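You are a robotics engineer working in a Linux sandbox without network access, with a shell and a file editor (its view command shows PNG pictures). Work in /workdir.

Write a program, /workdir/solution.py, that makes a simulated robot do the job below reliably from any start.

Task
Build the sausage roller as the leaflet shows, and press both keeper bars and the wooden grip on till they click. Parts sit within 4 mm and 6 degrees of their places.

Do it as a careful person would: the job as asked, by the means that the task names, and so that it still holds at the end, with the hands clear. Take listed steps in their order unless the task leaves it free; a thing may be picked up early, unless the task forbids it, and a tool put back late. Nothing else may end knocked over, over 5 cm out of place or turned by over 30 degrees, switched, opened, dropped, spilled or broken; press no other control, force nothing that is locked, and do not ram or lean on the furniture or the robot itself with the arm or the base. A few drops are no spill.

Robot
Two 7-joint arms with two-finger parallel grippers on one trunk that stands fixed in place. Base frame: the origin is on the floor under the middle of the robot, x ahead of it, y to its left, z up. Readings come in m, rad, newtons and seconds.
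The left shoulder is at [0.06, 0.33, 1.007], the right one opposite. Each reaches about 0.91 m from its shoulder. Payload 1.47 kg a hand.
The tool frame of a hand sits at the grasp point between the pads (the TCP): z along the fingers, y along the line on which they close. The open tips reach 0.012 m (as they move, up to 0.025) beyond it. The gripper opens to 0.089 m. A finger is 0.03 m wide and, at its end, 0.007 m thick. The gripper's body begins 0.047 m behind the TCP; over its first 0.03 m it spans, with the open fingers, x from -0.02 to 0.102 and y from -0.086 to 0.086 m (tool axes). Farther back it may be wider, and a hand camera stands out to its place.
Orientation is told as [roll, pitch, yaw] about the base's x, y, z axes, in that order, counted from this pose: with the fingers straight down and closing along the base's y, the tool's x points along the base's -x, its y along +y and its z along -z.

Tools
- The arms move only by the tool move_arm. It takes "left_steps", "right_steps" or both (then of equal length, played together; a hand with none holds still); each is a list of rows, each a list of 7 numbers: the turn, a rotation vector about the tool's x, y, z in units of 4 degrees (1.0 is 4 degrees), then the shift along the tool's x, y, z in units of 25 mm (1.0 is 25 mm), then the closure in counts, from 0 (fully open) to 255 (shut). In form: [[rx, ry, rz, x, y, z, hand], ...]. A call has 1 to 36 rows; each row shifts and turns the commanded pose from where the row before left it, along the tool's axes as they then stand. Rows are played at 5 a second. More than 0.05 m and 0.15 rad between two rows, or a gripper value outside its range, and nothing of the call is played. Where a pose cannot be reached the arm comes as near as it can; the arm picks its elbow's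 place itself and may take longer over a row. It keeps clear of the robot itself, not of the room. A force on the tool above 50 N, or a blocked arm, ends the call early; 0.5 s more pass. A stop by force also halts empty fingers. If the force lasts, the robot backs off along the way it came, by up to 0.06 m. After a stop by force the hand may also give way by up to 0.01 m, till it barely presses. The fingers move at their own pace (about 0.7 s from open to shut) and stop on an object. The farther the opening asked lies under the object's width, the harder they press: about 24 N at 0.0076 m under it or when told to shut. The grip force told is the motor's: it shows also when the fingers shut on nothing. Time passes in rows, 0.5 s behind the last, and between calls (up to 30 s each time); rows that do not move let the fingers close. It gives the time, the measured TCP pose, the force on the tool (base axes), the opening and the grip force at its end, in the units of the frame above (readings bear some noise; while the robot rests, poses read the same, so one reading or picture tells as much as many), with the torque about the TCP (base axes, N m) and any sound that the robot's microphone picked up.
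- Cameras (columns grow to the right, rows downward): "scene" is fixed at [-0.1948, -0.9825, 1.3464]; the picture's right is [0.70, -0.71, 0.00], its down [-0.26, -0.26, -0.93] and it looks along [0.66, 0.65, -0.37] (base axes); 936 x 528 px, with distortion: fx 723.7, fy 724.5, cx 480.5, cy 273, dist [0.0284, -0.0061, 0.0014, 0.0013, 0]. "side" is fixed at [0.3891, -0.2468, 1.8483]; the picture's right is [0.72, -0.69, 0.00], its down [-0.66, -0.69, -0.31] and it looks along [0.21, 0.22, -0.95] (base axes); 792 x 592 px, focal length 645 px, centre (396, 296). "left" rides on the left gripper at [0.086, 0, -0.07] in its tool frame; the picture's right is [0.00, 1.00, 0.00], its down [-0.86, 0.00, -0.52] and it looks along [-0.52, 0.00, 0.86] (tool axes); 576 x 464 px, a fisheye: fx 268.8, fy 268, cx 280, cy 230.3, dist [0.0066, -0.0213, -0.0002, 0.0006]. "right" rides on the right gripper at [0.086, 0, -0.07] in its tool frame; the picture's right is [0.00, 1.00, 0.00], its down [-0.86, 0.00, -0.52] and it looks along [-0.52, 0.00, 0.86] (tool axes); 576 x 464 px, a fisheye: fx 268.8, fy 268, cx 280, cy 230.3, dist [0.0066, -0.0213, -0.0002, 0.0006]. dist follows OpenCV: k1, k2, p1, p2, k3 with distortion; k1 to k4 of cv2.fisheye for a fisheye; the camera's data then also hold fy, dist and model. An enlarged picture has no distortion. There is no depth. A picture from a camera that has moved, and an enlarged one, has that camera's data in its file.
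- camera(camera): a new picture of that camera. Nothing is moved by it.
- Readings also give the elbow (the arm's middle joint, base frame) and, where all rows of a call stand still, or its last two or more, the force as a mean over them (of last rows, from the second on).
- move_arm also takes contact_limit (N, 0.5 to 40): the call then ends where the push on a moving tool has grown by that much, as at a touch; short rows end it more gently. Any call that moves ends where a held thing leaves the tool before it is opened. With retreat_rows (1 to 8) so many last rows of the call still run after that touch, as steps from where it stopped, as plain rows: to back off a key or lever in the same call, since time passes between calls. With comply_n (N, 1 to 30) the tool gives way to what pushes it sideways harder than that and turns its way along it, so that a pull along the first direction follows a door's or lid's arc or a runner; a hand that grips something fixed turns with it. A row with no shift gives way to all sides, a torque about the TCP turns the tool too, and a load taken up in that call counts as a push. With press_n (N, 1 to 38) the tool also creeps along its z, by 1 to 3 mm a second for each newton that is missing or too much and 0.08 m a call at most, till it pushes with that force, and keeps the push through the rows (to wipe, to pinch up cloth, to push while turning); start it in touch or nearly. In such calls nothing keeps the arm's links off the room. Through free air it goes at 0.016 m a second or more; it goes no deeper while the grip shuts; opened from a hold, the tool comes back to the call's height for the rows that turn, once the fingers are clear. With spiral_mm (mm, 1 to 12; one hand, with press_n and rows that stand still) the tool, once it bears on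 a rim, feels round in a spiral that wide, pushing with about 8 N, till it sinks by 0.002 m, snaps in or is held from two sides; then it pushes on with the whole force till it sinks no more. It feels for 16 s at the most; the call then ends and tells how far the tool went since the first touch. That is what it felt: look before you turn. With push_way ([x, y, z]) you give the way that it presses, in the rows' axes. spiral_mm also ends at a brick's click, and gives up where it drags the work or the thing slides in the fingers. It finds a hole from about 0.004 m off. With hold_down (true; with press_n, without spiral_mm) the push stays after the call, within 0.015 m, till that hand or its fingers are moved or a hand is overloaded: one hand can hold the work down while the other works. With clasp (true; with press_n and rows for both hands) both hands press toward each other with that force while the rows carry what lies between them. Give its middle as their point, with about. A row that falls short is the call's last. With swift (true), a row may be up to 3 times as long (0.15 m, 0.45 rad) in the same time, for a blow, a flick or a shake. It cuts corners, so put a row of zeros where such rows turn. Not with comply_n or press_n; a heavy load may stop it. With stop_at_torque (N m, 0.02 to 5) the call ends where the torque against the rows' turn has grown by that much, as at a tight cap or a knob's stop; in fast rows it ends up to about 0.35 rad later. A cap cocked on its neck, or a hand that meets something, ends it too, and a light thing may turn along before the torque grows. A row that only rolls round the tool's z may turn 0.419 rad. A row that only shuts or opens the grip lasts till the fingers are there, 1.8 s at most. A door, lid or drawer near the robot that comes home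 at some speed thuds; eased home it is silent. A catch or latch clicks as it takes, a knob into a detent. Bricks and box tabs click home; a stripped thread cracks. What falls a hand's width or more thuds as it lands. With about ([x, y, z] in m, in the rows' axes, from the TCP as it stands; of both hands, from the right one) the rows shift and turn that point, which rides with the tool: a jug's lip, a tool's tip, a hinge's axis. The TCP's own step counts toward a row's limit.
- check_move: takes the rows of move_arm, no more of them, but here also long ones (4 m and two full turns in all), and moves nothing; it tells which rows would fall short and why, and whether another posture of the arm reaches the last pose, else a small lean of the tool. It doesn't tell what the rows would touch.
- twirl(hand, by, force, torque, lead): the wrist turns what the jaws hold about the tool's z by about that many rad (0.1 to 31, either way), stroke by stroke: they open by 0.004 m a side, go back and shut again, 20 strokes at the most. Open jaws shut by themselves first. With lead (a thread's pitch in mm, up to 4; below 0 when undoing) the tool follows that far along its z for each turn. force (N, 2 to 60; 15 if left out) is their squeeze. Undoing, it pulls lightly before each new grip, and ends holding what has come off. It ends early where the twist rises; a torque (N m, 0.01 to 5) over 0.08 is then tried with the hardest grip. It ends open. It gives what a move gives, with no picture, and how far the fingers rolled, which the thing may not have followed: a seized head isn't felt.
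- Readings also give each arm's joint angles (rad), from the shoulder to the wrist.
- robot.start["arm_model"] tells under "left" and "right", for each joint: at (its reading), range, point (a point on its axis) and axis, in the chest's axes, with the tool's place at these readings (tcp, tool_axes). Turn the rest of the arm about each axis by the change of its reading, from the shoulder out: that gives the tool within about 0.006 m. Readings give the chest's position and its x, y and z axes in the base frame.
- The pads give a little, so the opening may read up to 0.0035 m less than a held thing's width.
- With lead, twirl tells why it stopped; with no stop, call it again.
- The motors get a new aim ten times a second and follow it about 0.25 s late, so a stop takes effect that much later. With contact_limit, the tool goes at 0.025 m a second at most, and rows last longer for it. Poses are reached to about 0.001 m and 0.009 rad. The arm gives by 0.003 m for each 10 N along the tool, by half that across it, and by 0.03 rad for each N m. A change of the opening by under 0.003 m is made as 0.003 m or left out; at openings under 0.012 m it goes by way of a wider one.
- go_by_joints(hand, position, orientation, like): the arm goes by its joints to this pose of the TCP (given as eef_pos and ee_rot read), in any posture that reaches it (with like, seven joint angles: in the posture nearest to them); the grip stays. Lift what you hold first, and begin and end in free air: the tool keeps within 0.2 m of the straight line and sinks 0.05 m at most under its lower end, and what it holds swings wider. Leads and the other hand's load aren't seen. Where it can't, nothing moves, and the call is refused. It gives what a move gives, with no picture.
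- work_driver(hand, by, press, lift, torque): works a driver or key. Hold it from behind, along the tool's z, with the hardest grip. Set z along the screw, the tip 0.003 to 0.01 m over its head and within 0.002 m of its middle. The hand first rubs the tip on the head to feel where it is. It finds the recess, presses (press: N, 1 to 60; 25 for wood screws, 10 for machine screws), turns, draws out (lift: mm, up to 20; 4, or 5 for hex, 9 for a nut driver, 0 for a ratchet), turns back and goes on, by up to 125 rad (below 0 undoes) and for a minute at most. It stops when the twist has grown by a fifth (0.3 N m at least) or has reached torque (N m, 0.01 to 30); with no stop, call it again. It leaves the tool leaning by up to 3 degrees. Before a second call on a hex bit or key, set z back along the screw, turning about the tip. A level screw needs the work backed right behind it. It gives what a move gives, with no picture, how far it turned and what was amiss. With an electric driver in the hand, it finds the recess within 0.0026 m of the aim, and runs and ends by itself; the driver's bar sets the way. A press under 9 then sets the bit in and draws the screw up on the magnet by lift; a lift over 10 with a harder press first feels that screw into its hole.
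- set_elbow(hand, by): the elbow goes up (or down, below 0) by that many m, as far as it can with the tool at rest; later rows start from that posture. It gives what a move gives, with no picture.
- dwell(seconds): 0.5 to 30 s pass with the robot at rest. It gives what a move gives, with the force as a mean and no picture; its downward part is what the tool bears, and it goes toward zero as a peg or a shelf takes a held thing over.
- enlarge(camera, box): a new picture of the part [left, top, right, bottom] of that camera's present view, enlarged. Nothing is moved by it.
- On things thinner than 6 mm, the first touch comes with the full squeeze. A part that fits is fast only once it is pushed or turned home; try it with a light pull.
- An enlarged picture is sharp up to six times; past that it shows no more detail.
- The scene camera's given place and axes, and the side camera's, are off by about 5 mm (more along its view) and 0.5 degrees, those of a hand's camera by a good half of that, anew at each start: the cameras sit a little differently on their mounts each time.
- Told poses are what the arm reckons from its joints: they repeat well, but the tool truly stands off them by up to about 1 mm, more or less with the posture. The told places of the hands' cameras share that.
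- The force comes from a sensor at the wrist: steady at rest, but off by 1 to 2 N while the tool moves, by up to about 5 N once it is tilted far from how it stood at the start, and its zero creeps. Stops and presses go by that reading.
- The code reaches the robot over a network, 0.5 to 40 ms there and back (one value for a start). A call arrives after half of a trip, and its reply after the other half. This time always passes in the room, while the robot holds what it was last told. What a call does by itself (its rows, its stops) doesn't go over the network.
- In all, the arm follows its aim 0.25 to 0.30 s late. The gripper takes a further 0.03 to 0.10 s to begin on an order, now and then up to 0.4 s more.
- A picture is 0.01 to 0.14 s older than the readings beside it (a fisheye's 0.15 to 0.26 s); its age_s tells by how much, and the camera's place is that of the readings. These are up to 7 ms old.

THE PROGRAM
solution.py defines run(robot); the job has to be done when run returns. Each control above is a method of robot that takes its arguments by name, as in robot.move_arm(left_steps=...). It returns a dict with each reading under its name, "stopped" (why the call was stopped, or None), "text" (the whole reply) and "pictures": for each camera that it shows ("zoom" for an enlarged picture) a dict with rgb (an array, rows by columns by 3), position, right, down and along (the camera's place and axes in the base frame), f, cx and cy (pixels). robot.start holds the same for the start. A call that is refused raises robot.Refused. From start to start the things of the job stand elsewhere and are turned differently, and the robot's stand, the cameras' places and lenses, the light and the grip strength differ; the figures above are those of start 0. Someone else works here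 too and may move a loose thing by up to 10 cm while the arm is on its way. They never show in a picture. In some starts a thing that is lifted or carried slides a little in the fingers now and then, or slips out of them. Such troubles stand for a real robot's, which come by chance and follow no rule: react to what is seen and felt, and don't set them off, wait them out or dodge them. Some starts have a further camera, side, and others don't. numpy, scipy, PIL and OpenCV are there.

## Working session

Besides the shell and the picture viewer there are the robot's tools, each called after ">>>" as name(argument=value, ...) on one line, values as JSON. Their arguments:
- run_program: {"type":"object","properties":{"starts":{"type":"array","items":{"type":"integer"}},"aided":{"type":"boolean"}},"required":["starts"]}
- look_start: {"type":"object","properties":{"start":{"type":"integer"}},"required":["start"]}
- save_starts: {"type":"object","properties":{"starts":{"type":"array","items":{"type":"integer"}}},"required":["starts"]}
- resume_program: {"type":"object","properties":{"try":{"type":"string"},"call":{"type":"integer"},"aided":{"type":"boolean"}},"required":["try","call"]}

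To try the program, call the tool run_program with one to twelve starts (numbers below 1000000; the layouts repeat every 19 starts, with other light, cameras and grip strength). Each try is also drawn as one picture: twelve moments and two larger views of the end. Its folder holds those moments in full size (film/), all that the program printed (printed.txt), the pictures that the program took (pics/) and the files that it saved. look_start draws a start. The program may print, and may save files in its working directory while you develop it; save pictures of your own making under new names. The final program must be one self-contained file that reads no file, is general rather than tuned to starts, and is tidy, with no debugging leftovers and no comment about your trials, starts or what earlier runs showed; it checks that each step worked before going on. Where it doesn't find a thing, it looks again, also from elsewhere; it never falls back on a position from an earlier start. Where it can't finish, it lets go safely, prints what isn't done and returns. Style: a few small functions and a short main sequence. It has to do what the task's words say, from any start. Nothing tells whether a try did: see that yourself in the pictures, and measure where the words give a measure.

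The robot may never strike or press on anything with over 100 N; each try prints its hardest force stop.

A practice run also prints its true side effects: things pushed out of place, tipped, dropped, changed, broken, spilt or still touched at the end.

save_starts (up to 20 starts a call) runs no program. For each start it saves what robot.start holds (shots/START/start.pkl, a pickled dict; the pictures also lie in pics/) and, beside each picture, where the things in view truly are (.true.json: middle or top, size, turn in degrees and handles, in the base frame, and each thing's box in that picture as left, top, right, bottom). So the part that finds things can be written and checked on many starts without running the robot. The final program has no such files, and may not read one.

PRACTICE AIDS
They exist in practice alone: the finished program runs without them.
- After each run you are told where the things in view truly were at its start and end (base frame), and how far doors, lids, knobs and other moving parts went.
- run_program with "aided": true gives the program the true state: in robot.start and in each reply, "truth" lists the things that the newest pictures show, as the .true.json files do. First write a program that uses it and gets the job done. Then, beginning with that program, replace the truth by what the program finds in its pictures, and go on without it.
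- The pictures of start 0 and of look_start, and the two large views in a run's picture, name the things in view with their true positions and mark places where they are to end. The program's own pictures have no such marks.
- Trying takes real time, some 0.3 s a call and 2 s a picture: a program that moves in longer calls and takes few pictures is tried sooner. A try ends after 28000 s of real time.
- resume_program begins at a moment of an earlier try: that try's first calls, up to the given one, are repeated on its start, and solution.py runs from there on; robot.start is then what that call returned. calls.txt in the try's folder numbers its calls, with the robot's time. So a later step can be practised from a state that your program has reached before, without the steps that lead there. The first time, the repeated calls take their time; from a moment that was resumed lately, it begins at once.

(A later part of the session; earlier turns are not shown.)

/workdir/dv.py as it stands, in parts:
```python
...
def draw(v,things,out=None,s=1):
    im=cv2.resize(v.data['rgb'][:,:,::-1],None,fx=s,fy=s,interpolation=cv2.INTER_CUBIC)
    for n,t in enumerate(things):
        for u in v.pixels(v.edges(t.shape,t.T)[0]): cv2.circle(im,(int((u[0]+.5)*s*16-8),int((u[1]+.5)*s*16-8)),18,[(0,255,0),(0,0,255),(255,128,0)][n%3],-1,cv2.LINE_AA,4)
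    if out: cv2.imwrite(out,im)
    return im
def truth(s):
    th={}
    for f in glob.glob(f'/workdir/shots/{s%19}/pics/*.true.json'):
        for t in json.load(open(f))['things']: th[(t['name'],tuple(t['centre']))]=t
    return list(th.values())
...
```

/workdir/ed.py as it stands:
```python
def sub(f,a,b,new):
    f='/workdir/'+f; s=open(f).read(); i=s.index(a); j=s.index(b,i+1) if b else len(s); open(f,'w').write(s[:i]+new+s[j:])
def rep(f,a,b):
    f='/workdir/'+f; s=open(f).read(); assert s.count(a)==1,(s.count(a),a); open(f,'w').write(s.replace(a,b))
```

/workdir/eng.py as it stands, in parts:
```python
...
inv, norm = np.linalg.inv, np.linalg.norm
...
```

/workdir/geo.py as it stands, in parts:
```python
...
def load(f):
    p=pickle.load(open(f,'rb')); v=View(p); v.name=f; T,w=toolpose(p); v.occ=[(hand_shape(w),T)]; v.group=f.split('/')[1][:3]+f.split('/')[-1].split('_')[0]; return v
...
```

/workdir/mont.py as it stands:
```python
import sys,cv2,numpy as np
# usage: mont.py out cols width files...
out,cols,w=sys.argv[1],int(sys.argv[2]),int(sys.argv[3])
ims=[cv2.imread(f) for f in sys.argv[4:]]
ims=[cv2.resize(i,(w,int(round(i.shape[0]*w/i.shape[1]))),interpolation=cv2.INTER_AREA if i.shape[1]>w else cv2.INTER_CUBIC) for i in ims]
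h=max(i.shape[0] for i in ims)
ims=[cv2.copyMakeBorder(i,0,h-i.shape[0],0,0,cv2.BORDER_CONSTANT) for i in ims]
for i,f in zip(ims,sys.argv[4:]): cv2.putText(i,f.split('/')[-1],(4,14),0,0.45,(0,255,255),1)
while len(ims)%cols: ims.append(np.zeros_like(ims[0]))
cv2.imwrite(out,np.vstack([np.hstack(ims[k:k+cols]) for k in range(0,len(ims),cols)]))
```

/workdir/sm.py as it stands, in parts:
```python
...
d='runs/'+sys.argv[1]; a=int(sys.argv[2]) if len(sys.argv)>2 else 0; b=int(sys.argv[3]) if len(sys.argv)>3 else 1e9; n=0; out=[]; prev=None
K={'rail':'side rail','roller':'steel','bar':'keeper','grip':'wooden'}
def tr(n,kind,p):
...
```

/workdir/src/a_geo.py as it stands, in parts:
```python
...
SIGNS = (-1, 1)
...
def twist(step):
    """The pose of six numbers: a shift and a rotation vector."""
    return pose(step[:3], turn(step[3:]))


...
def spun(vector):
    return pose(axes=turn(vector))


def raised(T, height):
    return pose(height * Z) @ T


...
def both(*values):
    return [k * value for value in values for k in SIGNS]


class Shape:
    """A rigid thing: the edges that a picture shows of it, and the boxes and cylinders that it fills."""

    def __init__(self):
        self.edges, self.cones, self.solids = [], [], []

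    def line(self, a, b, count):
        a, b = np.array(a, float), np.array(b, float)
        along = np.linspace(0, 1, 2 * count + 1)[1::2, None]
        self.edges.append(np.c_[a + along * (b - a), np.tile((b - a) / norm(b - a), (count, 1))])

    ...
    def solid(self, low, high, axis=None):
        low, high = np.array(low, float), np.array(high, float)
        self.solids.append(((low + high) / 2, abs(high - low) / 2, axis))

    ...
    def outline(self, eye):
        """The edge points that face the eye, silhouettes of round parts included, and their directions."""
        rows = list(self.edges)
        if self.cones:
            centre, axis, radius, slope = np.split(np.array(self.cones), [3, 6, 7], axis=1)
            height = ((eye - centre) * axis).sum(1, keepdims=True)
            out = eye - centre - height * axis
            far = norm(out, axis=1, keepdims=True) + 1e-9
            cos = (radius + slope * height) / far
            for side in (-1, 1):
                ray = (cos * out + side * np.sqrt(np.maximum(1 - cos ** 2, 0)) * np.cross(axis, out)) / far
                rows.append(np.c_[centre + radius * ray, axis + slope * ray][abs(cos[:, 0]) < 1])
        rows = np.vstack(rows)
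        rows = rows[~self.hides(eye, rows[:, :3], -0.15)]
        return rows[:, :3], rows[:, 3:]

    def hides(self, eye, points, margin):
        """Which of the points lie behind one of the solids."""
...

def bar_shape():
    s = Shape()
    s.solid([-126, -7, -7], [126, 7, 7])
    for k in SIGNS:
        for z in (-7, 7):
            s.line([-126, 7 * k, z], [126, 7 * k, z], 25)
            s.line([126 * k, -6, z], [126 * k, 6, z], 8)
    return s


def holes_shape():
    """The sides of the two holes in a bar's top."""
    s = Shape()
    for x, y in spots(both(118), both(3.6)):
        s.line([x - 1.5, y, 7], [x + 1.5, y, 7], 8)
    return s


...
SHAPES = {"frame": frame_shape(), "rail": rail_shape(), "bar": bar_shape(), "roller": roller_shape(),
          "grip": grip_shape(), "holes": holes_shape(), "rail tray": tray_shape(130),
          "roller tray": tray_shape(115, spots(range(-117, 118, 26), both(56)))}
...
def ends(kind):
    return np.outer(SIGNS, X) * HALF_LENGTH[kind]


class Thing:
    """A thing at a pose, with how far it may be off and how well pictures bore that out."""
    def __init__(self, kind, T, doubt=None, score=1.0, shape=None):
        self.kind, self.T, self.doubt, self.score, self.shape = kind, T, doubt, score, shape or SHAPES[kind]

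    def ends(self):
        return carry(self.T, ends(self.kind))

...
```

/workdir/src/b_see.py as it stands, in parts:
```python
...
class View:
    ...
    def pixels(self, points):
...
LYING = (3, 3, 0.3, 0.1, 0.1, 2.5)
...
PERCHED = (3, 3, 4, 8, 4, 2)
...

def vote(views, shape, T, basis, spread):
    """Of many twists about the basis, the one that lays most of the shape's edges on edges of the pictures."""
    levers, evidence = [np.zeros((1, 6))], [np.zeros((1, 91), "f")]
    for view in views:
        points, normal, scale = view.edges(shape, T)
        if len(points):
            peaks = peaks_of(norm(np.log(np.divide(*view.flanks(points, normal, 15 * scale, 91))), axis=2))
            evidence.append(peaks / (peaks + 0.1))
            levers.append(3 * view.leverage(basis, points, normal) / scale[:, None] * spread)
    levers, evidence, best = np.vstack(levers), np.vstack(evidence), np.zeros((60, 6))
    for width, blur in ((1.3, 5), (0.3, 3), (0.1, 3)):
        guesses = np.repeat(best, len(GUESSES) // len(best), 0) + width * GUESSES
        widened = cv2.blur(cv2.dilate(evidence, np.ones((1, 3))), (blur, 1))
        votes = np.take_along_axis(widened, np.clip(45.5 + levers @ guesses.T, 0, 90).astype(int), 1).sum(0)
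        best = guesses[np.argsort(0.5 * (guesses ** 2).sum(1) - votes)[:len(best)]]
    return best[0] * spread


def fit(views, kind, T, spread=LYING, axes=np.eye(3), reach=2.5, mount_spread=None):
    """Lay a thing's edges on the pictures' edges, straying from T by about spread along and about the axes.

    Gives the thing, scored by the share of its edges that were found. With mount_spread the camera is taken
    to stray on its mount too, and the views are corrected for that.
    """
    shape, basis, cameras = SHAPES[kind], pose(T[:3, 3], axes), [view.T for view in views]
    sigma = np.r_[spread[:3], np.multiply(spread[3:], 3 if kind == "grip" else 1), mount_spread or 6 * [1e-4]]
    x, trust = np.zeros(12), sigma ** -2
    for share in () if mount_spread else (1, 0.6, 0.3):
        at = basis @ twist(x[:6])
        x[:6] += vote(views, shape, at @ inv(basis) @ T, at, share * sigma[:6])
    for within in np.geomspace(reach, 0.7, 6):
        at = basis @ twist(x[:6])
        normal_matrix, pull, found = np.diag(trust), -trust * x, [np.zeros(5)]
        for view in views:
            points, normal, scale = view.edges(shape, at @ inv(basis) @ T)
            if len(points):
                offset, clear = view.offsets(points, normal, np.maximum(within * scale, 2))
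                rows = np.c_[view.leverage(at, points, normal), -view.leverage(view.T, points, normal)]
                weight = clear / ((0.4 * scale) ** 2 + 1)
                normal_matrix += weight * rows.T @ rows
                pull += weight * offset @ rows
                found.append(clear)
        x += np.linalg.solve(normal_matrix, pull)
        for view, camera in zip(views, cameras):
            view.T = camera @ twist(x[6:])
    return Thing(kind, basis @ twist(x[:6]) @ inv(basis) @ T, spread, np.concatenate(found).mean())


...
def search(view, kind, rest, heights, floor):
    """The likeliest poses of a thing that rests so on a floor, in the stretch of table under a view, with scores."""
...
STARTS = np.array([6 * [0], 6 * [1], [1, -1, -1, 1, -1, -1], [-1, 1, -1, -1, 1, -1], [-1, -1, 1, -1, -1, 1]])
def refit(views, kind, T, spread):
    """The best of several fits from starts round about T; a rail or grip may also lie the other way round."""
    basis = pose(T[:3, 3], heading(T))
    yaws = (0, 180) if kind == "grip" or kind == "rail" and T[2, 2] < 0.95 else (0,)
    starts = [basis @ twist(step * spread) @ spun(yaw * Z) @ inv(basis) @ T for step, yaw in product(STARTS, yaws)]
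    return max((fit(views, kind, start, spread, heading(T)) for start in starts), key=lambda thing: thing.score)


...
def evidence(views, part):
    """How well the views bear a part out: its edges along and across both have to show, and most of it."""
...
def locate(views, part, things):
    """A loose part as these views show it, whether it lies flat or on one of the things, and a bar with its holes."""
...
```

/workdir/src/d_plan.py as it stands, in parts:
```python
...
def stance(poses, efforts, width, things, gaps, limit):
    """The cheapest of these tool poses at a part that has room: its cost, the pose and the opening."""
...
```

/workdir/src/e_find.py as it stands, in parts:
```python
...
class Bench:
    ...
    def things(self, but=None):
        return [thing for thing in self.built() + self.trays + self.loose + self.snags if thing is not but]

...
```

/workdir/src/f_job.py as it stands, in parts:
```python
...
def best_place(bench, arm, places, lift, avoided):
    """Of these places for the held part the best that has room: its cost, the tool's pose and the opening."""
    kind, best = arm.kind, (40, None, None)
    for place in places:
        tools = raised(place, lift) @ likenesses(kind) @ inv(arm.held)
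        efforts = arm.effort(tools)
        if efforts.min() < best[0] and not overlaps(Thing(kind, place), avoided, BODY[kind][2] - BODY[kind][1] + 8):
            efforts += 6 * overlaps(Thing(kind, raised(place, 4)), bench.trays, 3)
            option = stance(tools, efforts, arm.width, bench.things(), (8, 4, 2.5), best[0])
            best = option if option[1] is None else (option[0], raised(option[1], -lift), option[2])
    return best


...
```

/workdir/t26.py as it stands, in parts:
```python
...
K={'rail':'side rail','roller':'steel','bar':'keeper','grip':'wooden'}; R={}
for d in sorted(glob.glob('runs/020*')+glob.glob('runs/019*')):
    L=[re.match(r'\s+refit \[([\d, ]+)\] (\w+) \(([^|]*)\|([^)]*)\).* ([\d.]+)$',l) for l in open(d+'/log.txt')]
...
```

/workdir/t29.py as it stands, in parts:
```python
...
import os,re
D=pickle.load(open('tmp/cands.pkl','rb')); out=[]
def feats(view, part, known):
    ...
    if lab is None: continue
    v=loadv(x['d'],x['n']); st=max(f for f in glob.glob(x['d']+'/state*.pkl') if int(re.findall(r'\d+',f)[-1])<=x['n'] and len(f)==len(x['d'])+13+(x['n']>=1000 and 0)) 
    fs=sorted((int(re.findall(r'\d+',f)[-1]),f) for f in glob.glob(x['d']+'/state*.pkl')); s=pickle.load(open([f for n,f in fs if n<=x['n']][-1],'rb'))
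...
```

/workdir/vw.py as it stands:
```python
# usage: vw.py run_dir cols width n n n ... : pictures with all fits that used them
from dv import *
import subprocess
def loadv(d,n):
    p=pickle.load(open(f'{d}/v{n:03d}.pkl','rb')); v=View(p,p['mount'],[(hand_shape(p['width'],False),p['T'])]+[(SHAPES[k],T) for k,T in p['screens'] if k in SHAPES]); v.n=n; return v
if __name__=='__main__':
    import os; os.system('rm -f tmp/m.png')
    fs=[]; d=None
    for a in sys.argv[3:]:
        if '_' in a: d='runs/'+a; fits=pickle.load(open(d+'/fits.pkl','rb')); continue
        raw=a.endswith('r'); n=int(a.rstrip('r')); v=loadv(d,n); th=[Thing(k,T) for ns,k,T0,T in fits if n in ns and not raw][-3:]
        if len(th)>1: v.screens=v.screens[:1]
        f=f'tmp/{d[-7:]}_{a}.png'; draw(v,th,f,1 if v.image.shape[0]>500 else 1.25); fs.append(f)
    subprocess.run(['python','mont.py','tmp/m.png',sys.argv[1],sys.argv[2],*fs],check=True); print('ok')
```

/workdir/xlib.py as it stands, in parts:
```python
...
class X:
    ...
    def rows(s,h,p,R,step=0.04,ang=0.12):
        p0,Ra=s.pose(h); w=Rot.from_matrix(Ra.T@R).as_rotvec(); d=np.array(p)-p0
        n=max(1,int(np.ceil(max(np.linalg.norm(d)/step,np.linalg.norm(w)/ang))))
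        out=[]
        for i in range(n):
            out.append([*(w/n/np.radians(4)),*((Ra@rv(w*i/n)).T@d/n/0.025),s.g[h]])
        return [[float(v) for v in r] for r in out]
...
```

```bash
cd /workdir && export OMP_NUM_THREADS=1 && cat > p.py <<'EOF'
from ed import *
rep('src/f_job.py','''            option = stance(tools, efforts, arm.width, bench.things(), (8, 4, 2.5), best[0])
            best = option if option[1] is None else (option[0], raised(option[1], -lift), option[2])
''','''            cost, T, opening = stance(tools, efforts, arm.width, bench.things(), (8, 4, 2.5), best[0])
            best = best if T is None else (cost, raised(T, -lift), opening)
''')
EOF
python p.py && ./build.sh final && (timeout 550 python t31.py 0 10 16 > tmp/a.txt 2>&1 &  timeout 550 python t31.py 8 9 15 > tmp/b.txt 2>&1; wait); cat tmp/a.txt tmp/b.txt; python - <<'EOF'
from dv import *
for s in range(19): print(s,[t['name'] for t in truth(s) if 'tray' in t['name']],end='; ')
EOF
```

```text
1428 solution.py
0 seat7 direct False side left 6.9 taker 5.1 places 7 (2s) #0 at [ 680. -325.  751.] yaw 0 ztop 0.0 route 8.8 cpu 1 21
0 seat8 direct False side left 7.0 taker 5.0 places 7 (2s) #0 at [ 680. -325.  751.] yaw 0 ztop 0.0 route 8.8 cpu 1 23
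10 seat7 direct False side right 9.1 taker 4.7 places 7 (1s) #0 at [680. 425. 747.] yaw 180 ztop 0.0 route 12.1 cpu 0 9
10 seat8 direct False side left 7.4 taker 5.0 places 7 (1s) #0 at [ 720. -325.  747.] yaw 0 ztop 0.0 route 8.8 cpu 1 21
16 seat7 direct False side left 7.1 taker 5.1 places 7 (2s) #0 at [ 720. -275.  747.] yaw 0 ztop 0.0 route 8.8 cpu 1 23
16 seat8 direct False side left 8.3 taker 5.0 places 7 (2s) #0 at [ 720. -275.  747.] yaw 0 ztop 0.0 route 8.9 cpu 1 23
8 seat7 direct False side left 7.2 taker 5.0 places 7 (2s) #0 at [ 680. -325.  751.] yaw 180 ztop 0.0 route 8.8 cpu 1 20
8 seat8 direct False side left 7.0 taker 5.1 places 7 (2s) #0 at [ 680. -325.  751.] yaw 180 ztop 0.0 route 8.8 cpu 1 22
9 seat7 direct False side left 7.0 taker 5.1 places 7 (2s) #0 at [ 680. -325.  751.] yaw 0 ztop 0.0 route 8.8 cpu 1 21
9 seat8 direct False side left 7.1 taker 5.0 places 7 (2s) #0 at [ 680. -325.  751.] yaw 0 ztop 0.0 route 8.8 cpu 1 23
15 seat7 direct False side left 7.0 taker 5.1 places 7 (2s) #0 at [ 640. -325.  751.] yaw -0 ztop 0.0 route 8.8 cpu 1 21
15 seat8 direct False side left 7.1 taker 5.0 places 7 (2s) #0 at [ 640. -325.  751.] yaw -0 ztop 0.0 route 8.8 cpu 1 23
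0 ['roller rail tray', 'roller tray']; 1 ['roller rail tray']; 2 ['roller rail tray']; 3 []; 4 []; 5 []; 6 ['roller rail tray']; 7 ['roller rail tray', 'roller tray']; 8 ['roller rail tray', 'roller tray']; 9 ['roller rail tray', 'roller tray']; 10 ['roller rail tray']; 11 []; 12 ['roller rail tray']; 13 ['roller rail tray']; 14 []; 15 ['roller rail tray', 'roller tray']; 16 ['roller tray', 'roller rail tray']; 17 []; 18 ['roller rail tray', 'roller tray']; 
```

```bash
cd /workdir && export OMP_NUM_THREADS=1 && cat > t33.py <<'EOF'
# evidence at logged picks
from vw import *
K={'rail':'side rail','roller':'steel','bar':'keeper','grip':'wooden'}; R={}
for d in sorted(glob.glob('runs/020*')+glob.glob('runs/019*')):
    fits=pickle.load(open(d+'/fits.pkl','rb'))
    for a,b in zip(fits,fits[1:]):
        if not(a[0]==b[0] and a[1]==b[1] in K and len(a[0])>1 and np.allclose(a[3],b[2])): continue
        vs=[loadv(d,n) for n in a[0]]
        if vs[0].data['width']<45 and not vs[0].data['screens']: continue
        if not vs[0].data['screens']: continue
        kind=a[1]; tp=[np.array(t['centre'])*1000 for t in vs[0].data['truth'] or [] if K[kind] in t['name']]
        e=[evidence(vs,Thing(kind,T)) for T in (a[3],b[3])]; off=min([norm(p-b[3][:3,3]) for p in tp]+[99])
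        R.setdefault(kind,[]).append((round(max(e),2),round(off),d[6:].replace('start',''),a[0][0],round(b[3][2,3])))
for k in R:
    t=sorted(r for r in R[k] if r[1]<6); print(k,len(t),t[:6],'median',t[len(t)//2][0]); print('   false',[r for r in R[k] if r[1]>=6])
EOF
python t33.py; python sm.py 020_start30 | head -70
```

```text
rail 35 [(np.float64(0.69), 1, '20_10', 650, 851), (np.float64(0.69), 2, '20_10', 636, 755), (np.float64(0.75), 2, '19_10', 61, 849), (np.float64(0.75), 3, '20_10', 335, 848), (np.float64(0.76), 3, '20_10', 61, 850), (np.float64(0.78), 1, '20_25', 376, 754)] median 0.87
   false [(np.float64(0.33), 99, '20_10', 572, 791), (np.float64(0.41), 99, '20_25', 743, 774)]
roller 65 [(np.float64(0.64), 2, '20_22', 267, 754), (np.float64(0.66), 2, '20_28', 159, 753), (np.float64(0.66), 2, '20_28', 185, 754), (np.float64(0.66), 2, '20_28', 321, 754), (np.float64(0.67), 1, '20_22', 370, 755), (np.float64(0.67), 2, '19_10', 213, 753)] median 0.73
   false [(np.float64(0.34), 99, '20_27', 324, 764), (np.float64(0.34), 99, '20_30', 802, 759)]
bar 24 [(np.float64(0.82), 3, '20_30', 1250, 793), (np.float64(0.82), 4, '20_30', 1144, 847), (np.float64(0.83), 5, '20_27', 577, 746), (np.float64(0.87), 1, '20_10', 1038, 755), (np.float64(0.87), 2, '20_30', 1132, 792), (np.float64(0.87), 5, '20_28', 581, 742)] median 0.91
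   false [(np.float64(0.93), 6, '19_1', 305, 747), (np.float64(0.95), 6, '19_10', 284, 845), (np.float64(0.8), 99, '20_25', 663, 773), (np.float64(0.69), 99, '20_25', 850, 779), (np.float64(0.47), 99, '20_30', 303, 766), (np.float64(0.48), 99, '20_30', 537, 779), (np.float64(0.88), 8, '20_30', 1074, 757), (np.float64(0.72), 14, '20_30', 1246, 806)]
grip 12 [(np.float64(0.67), 4, '20_22', 527, 854), (np.float64(0.75), 2, '19_1', 391, 851), (np.float64(0.76), 2, '19_15', 359, 851), (np.float64(0.76), 2, '20_28', 666, 757), (np.float64(0.78), 1, '20_30', 1389, 851), (np.float64(0.79), 2, '20_28', 676, 851)] median 0.81
   false []
  #37 LOOSE 0 10 bar(660,385,760|-5,2,178)0.75P
   PICK rail(670,431,763|0,0,178) #43 T(670,433,764|y-2 t0)
#81 INJECTED DROP of a rail
  #128 LOOSE 0 9 bar(670,385,751|-5,-1,178)0.84P bar(668,342,752|-13,-1,178)0.84P
   PICK rail(666,407,763|0,0,178) #130 T(666,408,764|y-1 t0)
#221 INJECTED DROP of a roller
  #301 LOOSE 4 6 bar(669,383,774|83,-4,179)0.79P roller(659,-107,769|-6,-11,86)0.64P bar(641,158,765|-29,5,-5)0.75P
   SHIFT bar(641,158,765|-29,5,-5) #301
   PICK bar(641,158,765|-29,5,-5) #301 T(667,342,751|y-92 t0)
#302 a bar cannot be grasped
   SHIFT bar(646,157,765|64,-1,-2) #305
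   SLIDE bar(646,157,765|64,-1,-2) #305
#305 a bar is out of reach
  #382 LOOSE 4 6 bar(668,342,752|-12,-1,178)0.83P grip(581,293,753|-5,-8,-48)0.75P roller(659,-107,770|-7,-12,86)0.66P bar(662,384,763|-4,0,178)0.76P
   PICK roller(659,-107,770|-7,-12,86) #382 T(659,-107,770|y-94 t35)
#418 INJECTED DROP of a roller
  #535 LOOSE 5 5 bar(669,383,773|81,-3,178)0.82P bar(625,-38,789|5,2,-1)0.81P roller(861,-735,750|0,0,93)0.52
   SHIFT bar(625,-38,789|5,2,-1) #535
   PICK bar(625,-38,789|5,2,-1) #535 T(667,342,751|y-92 t0)
#536 a bar is not where it was seen
  #640 LOOSE 5 5 grip(581,293,755|8,0,-50)0.77P bar(672,385,765|-9,0,178)0.77P bar(697,236,761|51,-7,-175)0.71P roller(621,122,754|9,0,176)0.53P
   PICK roller(777,-254,754|0,0,85) #640 T(777,-254,755|y-94 t4)
#718 a roller does not go into its seat
   SET_DOWN #720
  #800 LOOSE 5 5 roller(780,-252,751|6,0,86)0.69P bar(661,384,762|-4,0,178)0.79P roller(476,318,751|0,0,33)0.59
   PICK roller(476,318,751|0,0,33) #800 T(642,59,776|y-92 t33)
#801 a roller is not where it was seen
  #913 LOOSE 5 5 bar(665,342,753|76,-4,178)0.81P bar(661,385,761|-4,1,178)0.77P roller(842,46,772|10,-3,75)0.48P
   PICK roller(778,-253,754|0,0,85) #913 T(777,-254,755|y-94 t5)
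#979 a roller does not go into its seat
   SET_DOWN #981
  #1017 LOOSE 5 5 roller(616,41,773|-5,19,95)0.77P bar(667,342,745|-13,-1,178)0.85P grip(581,293,753|-1,-8,-48)0.76P bar(672,385,765|80,0,178)0.77P
   PICK roller(616,41,773|-5,19,95) #1017 T(617,42,774|y-85 t22)
#1073 a bar cannot be grasped
   PICK bar(672,385,757|-12,3,177) #1076 T(668,387,751|y-92 t0)
#1086 INJECTED DROP of a bar
  #1128 LOOSE 7 3 bar(649,101,793|89,-1,178)0.80P bar(661,342,758|77,-2,178)0.77P
   PICK bar(649,101,793|89,-1,178) #1130 T(648,101,794|y-102 t90)
   HAND_OVER #1137
   PICK bar(639,100,850|134,0,179) #1142 T(640,102,850|y-91 t47)
#1158 INJECTED DROP of a bar
  #1244 LOOSE 7 3 bar(634,111,801|8,2,-178)0.82P bar(626,-35,784|-16,0,-2)0.72P
   SHIFT bar(634,111,801|8,2,-178) #1244
   PICK bar(634,111,801|8,2,-178) #1244 T(640,106,794|y-90 t0)
#1245 a bar cannot be grasped
   SHIFT bar(633,107,806|102,0,179) #1248
   PICK bar(633,107,806|102,0,179) #1248 T(640,106,794|y-90 t0)
#1249 a bar cannot be grasped
   SHIFT bar(642,105,792|0,0,179) #1252
   PICK bar(642,105,792|0,0,179) #1252 T(640,106,794|y-90 t0)
   SET_DOWN #1259
  #1288 LOOSE 7 3
   PICK bar(667,340,751|0,0,178) #1288 T(667,342,751|y-92 t0)
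   HAND_OVER #1383
```

```bash
cd /workdir && export OMP_NUM_THREADS=1 && cat > t34.py <<'EOF'
# replay locate on recorded true candidates
from vw import *
import re
K={'rail':'side rail','roller':'steel','bar':'keeper','grip':'wooden'}
D=[x for x in pickle.load(open('tmp/cands.pkl','rb')) if x['kind'] in sys.argv[1].split(',') and x['off2'][0]<14 and re.search(sys.argv[2],x['d'])]
step=int(sys.argv[3]) if len(sys.argv)>3 else 1
for x in D[::step]:
    v=loadv(x['d'],x['n']); fs=sorted((int(re.findall(r'\d+',f)[-1]),f) for f in glob.glob(x['d']+'/state*.pkl')); s=pickle.load(open([f for n,f in fs if n<=x['n']][-1],'rb'))
    known=[Thing(k,T) for k,T in v.data['screens'] if k in SHAPES]; trays=[Thing(k,T) for k,T in s['trays']]
    tr=min([t for t in v.data['truth'] if K[x['kind']] in t['name']],key=lambda t:norm(v.pixels(np.array(t['centre'])*1000)-v.pixels(x['T2'][:3,3]))); c=np.array(tr['centre'])*1000
    if any(norm(k.T[:3,3]-c)<8 for k in known): continue
    flat=abs(x['T0'][2,0])<0.003 and x['T0'][2,3]<766 and (x['kind']=='rail' or x['T0'][2,3]<757.9)
    t0=time.time(); p=locate([v],Thing(x['kind'],x['T0'],LYING if flat else PERCHED),known+trays); t1=time.time()
    f=fit([v],x['kind'],x['T1'],6*[.01],reach=1)
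    print(x['d'][6:].replace('start',''),x['n'],x['kind'],'F' if flat else 'P','z%d t%d'%(c[2],tr['tilt']),'old err %.0f %.0f'%(norm(x['T1'][:3,3]-c),norm(x['T2'][:3,3]-c)),'(%.2f)'%f.score,'new %.0f'%norm(p.T[:3,3]-c),'P'*(p.doubt==PERCHED),'%.2f'%p.score,'roll %.0f'%np.degrees(np.arctan2(p.T[2,1],p.T[2,2])),'%.1fs'%(t1-t0),flush=True)
EOF
python t34.py bar start30 2
```

```text
20_30 34 bar F z751 t0 old err 2 8 (0.81) new 2  0.89 roll -0 0.7s
20_30 97 bar F z751 t0 old err 2 8 (0.81) new 5 P 0.92 roll -13 0.7s
20_30 130 bar P z751 t0 old err 3 2 (0.87) new 3 P 0.89 roll -14 0.8s
20_30 236 bar F z751 t0 old err 1 16 (0.70) new 20 P 0.79 roll 85 0.7s
20_30 292 bar P z751 t0 old err 24 23 (0.81) new 26 P 0.80 roll 84 0.8s
20_30 319 bar F z751 t0 old err 2 8 (0.81) new 6 P 0.89 roll -14 0.7s
20_30 434 bar F z751 t0 old err 1 13 (0.72) new 23 P 0.82 roll 85 0.7s
20_30 491 bar P z751 t0 old err 7 5 (0.85) new 9 P 0.89 roll 0 0.8s
20_30 493 bar P z751 t0 old err 42 45 (0.72) new 48 P 0.79 roll -87 0.8s
20_30 554 bar F z751 t0 old err 1 8 (0.81) new 1  0.89 roll -0 0.7s
20_30 735 bar F z751 t0 old err 2 10 (0.84) new 2  0.92 roll 0 0.7s
20_30 819 bar F z751 t0 old err 2 9 (0.81) new 2 P 0.89 roll -14 0.7s
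20_30 875 bar P z751 t0 old err 10 3 (0.79) new 2 P 0.90 roll -13 0.8s
20_30 996 bar F z751 t0 old err 2 5 (0.82) new 2  0.90 roll 0 0.7s
20_30 1115 bar P z794 t90 old err 2 1 (0.84) new 1 P 0.91 roll 90 0.9s
20_30 1130 bar P z751 t0 old err 16 10 (0.72) new 1 P 0.90 roll -13 0.9s
20_30 1202 bar P z794 t0 old err 8 8 (0.85) new 8 P 0.89 roll 1 0.8s
20_30 1204 bar P z794 t0 old err 41 40 (0.68) new 41 P 0.69 roll -17 0.7s
20_30 1228 bar P z794 t0 old err 11 11 (0.86) new 12 P 0.50 roll -84 0.8s
20_30 1274 bar F z751 t0 old err 2 1 (0.80) new 4 P 0.90 roll -14 0.9s
```

```bash
cd /workdir && export OMP_NUM_THREADS=1 && cat > t35.py <<'EOF'
from vw import *
D=pickle.load(open('tmp/cands.pkl','rb')); tiles=[]
for a in sys.argv[2:]:
    x=[x for x in D if x['d'].endswith(sys.argv[1]) and x['n']==int(a)][0]; v=loadv(x['d'],x['n'])
    uv=v.pixels(Thing(x['kind'],x['T1']).ends()); 
    im=draw(v,[Thing(x['kind'],x['T1'])],s=3); raw=draw(v,[],s=3)
    for u in uv:
        c=np.clip((3*u).astype(int),130,im.shape[0]-130)
        tiles.append(np.vstack([i[c[1]-130:c[1]+130,c[0]-130:c[0]+130] for i in (im,np.uint8(255*(raw/255)**.6))]))
cv2.imwrite('tmp/m.png',np.hstack(tiles))
EOF
python t35.py 020_start30 236 97 434
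```

```text
(no output)
```

View /workdir/tmp/m.png

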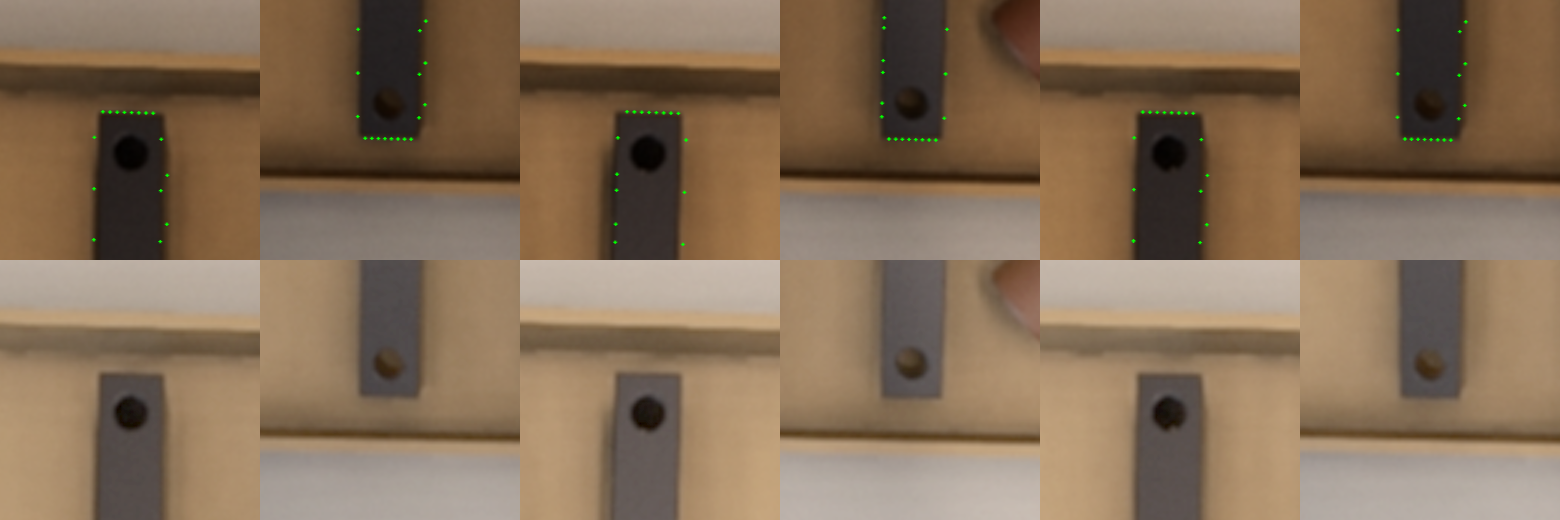

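```bash
cd /workdir && export OMP_NUM_THREADS=1 && cat t18.py && python t18.py 2>&1 | tail -30
```

```text
# bias of held-part vs frame estimates against truth, in tool-level axes (x toward camera side, y across, z up)
from vw import *
import os
K={'rail':'side rail','roller':'steel','bar':'keeper','grip':'wooden'}
res={}
for d in sorted(glob.glob('runs/01[39]_*')+glob.glob('runs/018*')):
    fits=pickle.load(open(d+'/fits.pkl','rb'))
    for a,b,c in zip(fits,fits[1:],fits[2:]):
        if not(a[0]==b[0]==c[0] and a[1]==b[1] in K and c[1]=='frame'): continue
        kind=a[1]
        if len(sys.argv)>1 and kind not in sys.argv[1:]: continue
        vs=[loadv(d,n) for n in a[0]]; tr=vs[0].data['truth']
        if not tr: continue
        H=vs[0].data['T']; A=H[:3,:3]
        part=fit(vs,kind,fit(vs,kind,a[2],HELD,A).T,HELD,A)
        tp=[np.array(t['centre'])*1000 for t in tr if K[kind] in t['name']]; tf=[t for t in as_things(tr) if t.kind=='frame']
        if not tp or not tf or part.score<0.6: continue
        p=min(tp,key=lambda p:norm(p-part.T[:3,3]))
        others=[t for t in as_things(tr) if t.kind in ('rail','roller','bar') and norm(t.T[:3,3]-p)>3]
        for v in vs: v.screens+=[(t.shape,t.T) for t in [part,*others]]
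        fr=fit(vs,'frame',level(c[2]),SEEN_AGAIN)
        # the frame's centre is what truth rounds
        ef=carry(fr.T,25.5*X)-carry(tf[0].T,25.5*X); ep=part.T[:3,3]-p+Z*(kind!='x')*1
        L=heading(H); e=(ep-ef)@L
        res.setdefault(kind,[]).append([*e,*(ep@L),part.score,fr.score,angles_of(H)[1]])
        if kind=='bar' and 'start10' in d: print(d[5:],a[0][0],e,'%.2f'%part.score)
for k,r in res.items():
    r=np.array(r); print(k,len(r),'mean',r.mean(0),'\n    sd',r.std(0))
019_start10 298 [ 1.57 -0.69 -0.08] 0.89
019_start10 302 [ 1.   -0.13 -0.19] 0.86
019_start10 307 [ 0.93 -0.69 -0.13] 0.88
019_start10 314 [ 0.87 -0.38 -0.19] 0.86
019_start10 321 [ 0.8  -0.08 -0.22] 0.91
019_start10 326 [ 1.12 -0.1   0.  ] 0.89
019_start10 332 [ 0.41  0.03 -0.22] 0.90
019_start10 337 [ 1.37 -0.46 -0.4 ] 0.89
019_start10 375 [ 0.63 -0.18 -2.35] 0.90
019_start10 381 [ 0.89 -0.12 -2.5 ] 0.90
019_start10 453 [0.51 0.41 2.06] 0.79
019_start10 457 [2.26 0.27 0.11] 0.74
019_start10 464 [ 1.63 -0.02  0.67] 0.79
019_start10 468 [1.5  0.21 1.12] 0.74
rail 34 mean [-0.    0.01  0.53 -0.39 -0.66  1.08  0.82  0.83 22.15] 
    sd [0.54 0.49 0.37 1.   0.75 0.52 0.03 0.02 7.76]
roller 86 mean [-0.55 -0.06 -0.79 -0.4  -0.94  0.06  0.76  0.81  1.59] 
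    sd [0.55 0.81 2.03 0.82 0.61 2.19 0.05 0.06 3.81]
bar 34 mean [ 0.2  -0.43 -0.21 -0.35 -0.82  0.05  0.83  0.78 23.47] 
    sd [ 0.91  0.65  1.08  0.66  0.89  1.13  0.05  0.07 10.35]
grip 9 mean [-0.08 -0.32  0.35 -0.19  0.    1.03  0.8   0.73  6.67] 
    sd [0.76 0.74 0.82 0.33 1.38 1.13 0.02 0.04 9.48]
```

```bash
cd /workdir && export OMP_NUM_THREADS=1 && cat > p.py <<'EOF'
from ed import *
rep('src/a_geo.py','''    def __init__(self):
        self.edges, self.cones, self.solids = [], [], []
''','''    def __init__(self, matt=False):
        self.edges, self.cones, self.solids, self.matt = [], [], [], matt
''')
rep('src/a_geo.py','''        rows = rows[~self.hides(eye, rows[:, :3], -0.15)]
''','''        rows = rows[~self.hides(eye, rows[:, :3] + 0.3 * self.matt * (rows[:, :3] - eye), -0.15)]
''')
rep('src/a_geo.py','''    """A rigid thing: the edges that a picture shows of it, and the boxes and cylinders that it fills."""''','''    """A rigid thing: its edges, and the boxes and cylinders that it fills. If it is matt, only its outline shows."""''')
sub('src/a_geo.py','def bar_shape','def holes_shape','''def bar_shape():
    s = Shape(matt=True)
    s.solid([-126, -7, -7], [126, 7, 7])
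    for k, side in product(SIGNS, both(7)):
        s.line([-126, 7 * k, side], [126, 7 * k, side], 25)
        s.line([126 * k, -6, side], [126 * k, 6, side], 8)
        s.line([126 * k, side, -6], [126 * k, side, 6], 8)
    return s


''')
EOF
python p.py; (python t18.py bar > tmp/a.txt &  python t34.py bar start30 2 > tmp/b.txt; wait); cat tmp/a.txt tmp/b.txt
```

```text
019_start10 298 [ 1.47 -0.68 -0.12] 0.89
019_start10 302 [ 0.75 -0.11 -0.35] 0.87
019_start10 307 [ 0.74 -0.68 -0.27] 0.89
019_start10 314 [ 0.69 -0.37 -0.3 ] 0.88
019_start10 321 [ 0.46 -0.05 -0.47] 0.92
019_start10 326 [ 0.92 -0.08 -0.15] 0.91
019_start10 332 [ 0.32  0.03 -0.25] 0.90
019_start10 337 [ 1.16 -0.45 -0.47] 0.91
019_start10 375 [ 0.79 -0.19 -2.24] 0.90
019_start10 381 [ 0.96 -0.11 -2.41] 0.91
019_start10 453 [0.09 0.42 1.92] 0.79
019_start10 457 [ 1.51  0.35 -0.84] 0.75
019_start10 464 [ 1.09 -0.11 -0.51] 0.79
019_start10 468 [1.02 0.23 1.25] 0.76
bar 34 mean [ 0.07 -0.43 -0.33 -0.48 -0.82 -0.07  0.84  0.78 23.47] 
    sd [ 0.79  0.65  1.06  0.68  0.88  1.12  0.05  0.07 10.35]
20_30 34 bar F z751 t0 old err 2 8 (0.76) new 2  0.88 roll -0 0.7s
20_30 97 bar F z751 t0 old err 2 8 (0.77) new 2  0.88 roll -0 0.7s
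20_30 130 bar P z751 t0 old err 3 2 (0.77) new 14 P 0.83 roll 10 0.9s
20_30 236 bar F z751 t0 old err 1 16 (0.89) new 1  0.96 roll 0 0.8s
20_30 292 bar P z751 t0 old err 24 23 (0.68) new 24 P 0.69 roll 84 0.9s
20_30 319 bar F z751 t0 old err 2 8 (0.76) new 2  0.89 roll -0 0.8s
20_30 434 bar F z751 t0 old err 1 13 (0.91) new 1  0.96 roll -0 0.7s
20_30 491 bar P z751 t0 old err 7 5 (0.84) new 11 P 0.87 roll -79 0.8s
20_30 493 bar P z751 t0 old err 42 45 (0.63) new 31 P 0.88 roll -6 0.8s
20_30 554 bar F z751 t0 old err 1 8 (0.76) new 1  0.88 roll -0 0.8s
20_30 735 bar F z751 t0 old err 2 10 (0.81) new 2  0.90 roll 0 0.8s
20_30 819 bar F z751 t0 old err 2 9 (0.75) new 2  0.88 roll -0 0.8s
20_30 875 bar P z751 t0 old err 10 3 (0.72) new 20 P 0.83 roll -81 0.9s
20_30 996 bar F z751 t0 old err 2 5 (0.78) new 2  0.90 roll 0 0.8s
20_30 1115 bar P z794 t90 old err 2 1 (0.86) new 2 P 0.95 roll 88 0.9s
20_30 1130 bar P z751 t0 old err 16 10 (0.78) new 17 P 0.91 roll -81 0.9s
20_30 1202 bar P z794 t0 old err 8 8 (0.79) new 2 P 0.92 roll -2 0.8s
20_30 1204 bar P z794 t0 old err 41 40 (0.57) new 15 P 0.77 roll 2 0.8s
20_30 1228 bar P z794 t0 old err 11 11 (0.78) new 13 P 0.85 roll 22 0.8s
20_30 1274 bar F z751 t0 old err 2 1 (0.73) new 11 P 0.89 roll 2 0.9s
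```

```bash
cd /workdir && export OMP_NUM_THREADS=1 && cat > p.py <<'EOF'
from ed import *
rep('src/b_see.py','''    sigma = np.r_[spread[:3], np.multiply(spread[3:], 3 if kind == "grip" else 1), mount_spread or 6 * [1e-4]]
''','''    sigma = np.r_[spread_of(kind, spread), mount_spread or 6 * [1e-4]]
''')
rep('src/b_see.py','''def vote(views''','''def spread_of(kind, spread):
    """The short grip may be turned further than the long parts; the square bar settles on one of its faces."""
    return np.r_[1, 1, 1, {"grip": (3, 3, 3), "bar": (0.3, 1, 1)}.get(kind, (1, 1, 1))] * spread


def vote(views''')
rep('src/b_see.py','''    starts = [basis @ twist(step * spread) @ spun(yaw * Z) @ inv(basis) @ T for step, yaw in product(STARTS, yaws)]
''','''    starts = [basis @ twist(step) @ spun(yaw * Z) @ inv(basis) @ T
              for step, yaw in product(STARTS * spread_of(kind, spread), yaws)]
''')
EOF
python p.py; (python t34.py roller "020_start(30|22|10|28)" 1 | awk '$4=="P" || $5!~/z75[0-6]/' > tmp/a.txt &  python t34.py rail "020_start" 1 | awk '$5!~/z764/' > tmp/b.txt; wait); cat tmp/a.txt tmp/b.txt
```

```text
20_10 729 roller P z787 t12 old err 2 1 (0.72) new 2 P 0.75 roll -0 0.7s
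20_10 764 roller P z787 t12 old err 3 3 (0.74) new 3 P 0.79 roll 0 0.8s
20_10 778 roller F z787 t12 old err 42 38 (0.52) new 24 P 0.61 roll -5 0.7s
20_10 888 roller F z781 t12 old err 30 21 (0.55) new 2 P 0.73 roll 7 0.7s
20_10 894 roller P z781 t12 old err 1 3 (0.64) new 3 P 0.69 roll -0 0.7s
20_22 167 roller P z755 t2 old err 2 2 (0.62) new 2 P 0.66 roll 5 0.8s
20_22 196 roller P z775 t29 old err 30 27 (0.51) new 4 P 0.60 roll 1 0.8s
20_22 340 roller P z775 t29 old err 11 1 (0.48) new 0 P 0.83 roll 12 0.7s
20_28 259 roller P z776 t151 old err 14 13 (0.42) new 2 P 0.77 roll -12 0.8s
20_28 295 roller P z776 t151 old err 24 28 (0.54) new 22 P 0.74 roll -2 0.8s
20_28 453 roller P z774 t117 old err 7 2 (0.54) new 2 P 0.78 roll 4 0.8s
20_30 274 roller P z770 t35 old err 38 40 (0.60) new 3 P 0.68 roll 17 0.7s
20_30 278 roller P z770 t35 old err 31 31 (0.66) new 30 P 0.68 roll -0 0.7s
20_30 299 roller P z770 t35 old err 2 1 (0.65) new 1 P 0.69 roll -6 0.8s
20_30 359 roller P z770 t35 old err 34 32 (0.62) new 11 P 0.70 roll 15 0.8s
20_30 361 roller P z770 t35 old err 32 26 (0.62) new 9 P 0.71 roll 8 0.8s
20_30 362 roller P z770 t35 old err 32 35 (0.61) new 18 P 0.64 roll 16 0.8s
20_30 380 roller P z770 t35 old err 2 1 (0.67) new 1 P 0.72 roll -7 0.8s
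20_30 462 roller P z775 t23 old err 33 31 (0.42) new 24 P 0.48 roll -6 0.8s
20_30 500 roller P z775 t23 old err 18 19 (0.54) new 18 P 0.55 roll 0 0.7s
20_30 606 roller P z775 t23 old err 17 14 (0.56) new 17 P 0.59 roll -7 0.8s
20_30 620 roller P z775 t23 old err 32 25 (0.53) new 2 P 0.78 roll 3 0.8s
20_30 764 roller P z755 t5 old err 3 5 (0.68) new 4 P 0.73 roll 0 0.8s
20_30 1015 roller P z774 t22 old err 6 0 (0.58) new 2 P 0.79 roll -6 0.8s
20_30 1185 roller F z776 t34 old err 26 25 (0.42) new 25 P 0.69 roll -9 0.7s
20_30 1200 roller P z776 t34 old err 37 36 (0.44) new 47 P 0.47 roll 0 0.8s
20_30 1201 roller P z776 t34 old err 25 24 (0.66) new 25 P 0.70 roll 11 0.7s
20_30 1237 roller P z776 t34 old err 2 2 (0.66) new 5 P 0.72 roll -1 0.7s
20_10 225 rail F z765 t0 old err 12 11 (0.42) new 13 P 0.52 roll 56 2.6s
20_10 228 rail P z765 t0 old err 20 21 (0.61) new 23 P 0.63 roll 113 2.4s
20_10 254 rail F z765 t0 old err 5 3 (0.72) new 3 P 0.86 roll -1 1.7s
20_10 306 rail F z765 t0 old err 12 11 (0.42) new 14 P 0.51 roll 55 2.5s
20_10 309 rail P z765 t0 old err 21 20 (0.60) new 20 P 0.60 roll 113 1.8s
20_10 458 rail F z757 t89 old err 11 11 (0.57) new 3 P 0.63 roll 103 1.5s
20_10 473 rail F z765 t0 old err 12 12 (0.42) new 14 P 0.52 roll 56 1.9s
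20_10 479 rail P z765 t0 old err 14 13 (0.52) new 13 P 0.50 roll 54 1.8s
20_10 489 rail P z757 t89 old err 3 4 (0.74) new 3 P 0.73 roll 103 1.7s
20_10 505 rail F z765 t0 old err 5 4 (0.83) new 5  0.85 roll -0 1.2s
20_10 544 rail F z757 t89 old err 11 10 (0.54) new 3 P 0.70 roll 102 1.4s
20_10 545 rail F z760 t0 old err 2 2 (0.86) new 2  0.87 roll -0 0.9s
20_10 602 rail F z757 t89 old err 12 2 (0.54) new 4 P 0.71 roll 104 1.4s
20_10 603 rail F z760 t0 old err 2 2 (0.86) new 2  0.88 roll -0 0.9s
20_25 72 rail F z754 t65 old err 6 0 (0.45) new 3 P 0.70 roll 77 1.4s
20_25 133 rail P z754 t65 old err 9 9 (0.72) new 9 P 0.71 roll 97 1.6s
20_25 182 rail F z754 t65 old err 4 2 (0.45) new 3 P 0.68 roll 78 1.3s
20_25 241 rail P z754 t65 old err 28 29 (0.62) new 46 P 0.37 roll 98 1.6s
20_25 245 rail P z754 t65 old err 15 10 (0.66) new 10 P 0.72 roll 100 1.6s
20_25 295 rail F z754 t65 old err 4 4 (0.44) new 9 P 0.72 roll 97 1.3s
20_25 347 rail P z754 t65 old err 3 3 (0.72) new 3 P 0.74 roll 77 1.7s
20_25 391 rail F z754 t65 old err 6 1 (0.46) new 1 P 0.68 roll 64 1.6s
20_25 451 rail F z754 t65 old err 9 10 (0.67) new 9 P 0.67 roll 99 1.9s
20_25 453 rail P z754 t65 old err 32 32 (0.64) new 32 P 0.39 roll 96 1.8s
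20_25 482 rail F z754 t65 old err 7 1 (0.44) new 1 P 0.67 roll 64 1.6s
20_25 542 rail P z754 t65 old err 9 9 (0.67) new 9 P 0.67 roll 98 1.8s
20_25 543 rail P z754 t65 old err 24 29 (0.58) new 29 P 0.37 roll 97 1.7s
20_25 546 rail P z754 t65 old err 23 29 (0.62) new 31 P 0.38 roll 96 1.7s
20_25 568 rail F z754 t65 old err 7 1 (0.46) new 1 P 0.68 roll 64 1.4s
20_25 628 rail P z754 t65 old err 9 10 (0.65) new 10 P 0.66 roll 99 1.6s
20_25 631 rail P z754 t65 old err 19 22 (0.63) new 19 P 0.44 roll 97 1.6s
20_25 659 rail P z754 t65 old err 8 8 (0.74) new 8 P 0.76 roll 88 1.6s
20_25 678 rail F z754 t65 old err 6 1 (0.46) new 1 P 0.67 roll 65 1.4s
20_25 730 rail F z754 t65 old err 1 1 (0.70) new 1 P 0.72 roll 65 1.6s
20_25 733 rail P z754 t65 old err 29 29 (0.63) new 29 P 0.37 roll 97 1.6s
20_25 761 rail F z754 t65 old err 6 1 (0.44) new 1 P 0.65 roll 64 1.5s
20_25 819 rail P z754 t65 old err 7 9 (0.65) new 10 P 0.68 roll 99 1.8s
20_25 820 rail P z754 t65 old err 10 12 (0.55) new 14 P 0.38 roll 97 1.8s
20_25 823 rail P z754 t65 old err 30 32 (0.61) new 29 P 0.38 roll 97 1.7s
20_25 865 rail F z754 t65 old err 6 1 (0.45) new 1 P 0.68 roll 64 1.6s
20_25 925 rail F z754 t65 old err 8 9 (0.64) new 10 P 0.65 roll 99 1.8s
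20_25 926 rail P z754 t65 old err 23 29 (0.60) new 29 P 0.32 roll 97 1.9s
20_25 928 rail P z754 t65 old err 29 32 (0.61) new 33 P 0.42 roll 96 1.7s
20_25 955 rail P z754 t65 old err 1 1 (0.83) new 1 P 0.83 roll 66 1.9s
20_31 102 rail F z765 t0 old err 4 2 (0.72) new 2 P 0.82 roll -1 1.2s
20_31 183 rail F z742 t90 old err 2 14 (0.75) new 2  0.77 roll 90 1.5s
20_31 222 rail F z742 t90 old err 2 2 (0.75) new 2  0.77 roll 90 1.5s
20_31 263 rail F z742 t90 old err 2 13 (0.76) new 2  0.79 roll 90 1.5s
20_31 302 rail F z742 t90 old err 2 14 (0.76) new 2  0.79 roll 90 1.5s
20_31 341 rail F z742 t90 old err 2 3 (0.75) new 2  0.77 roll 90 1.5s
20_31 380 rail F z742 t90 old err 2 12 (0.74) new 2  0.76 roll 90 1.5s
20_32 93 rail F z742 t90 old err 1 2 (0.67) new 1  0.69 roll 90 1.5s
20_32 118 rail F z742 t90 old err 1 1 (0.75) new 1  0.76 roll 90 2.0s
20_32 129 rail F z742 t90 old err 0 1 (0.68) new 0  0.71 roll 90 1.4s
20_32 151 rail F z742 t90 old err 1 2 (0.68) new 1  0.71 roll 90 1.4s
20_32 173 rail F z742 t90 old err 1 3 (0.66) new 1  0.69 roll 90 1.5s
20_32 198 rail F z742 t90 old err 1 5 (0.76) new 1  0.77 roll 90 2.0s
20_32 209 rail F z742 t90 old err 1 2 (0.68) new 1  0.70 roll 90 1.4s
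20_32 234 rail F z742 t90 old err 1 1 (0.74) new 1  0.75 roll 90 2.0s
20_32 245 rail F z742 t90 old err 0 3 (0.68) new 0  0.70 roll 90 1.3s
20_32 270 rail F z742 t90 old err 0 1 (0.74) new 0  0.75 roll 90 1.9s
```

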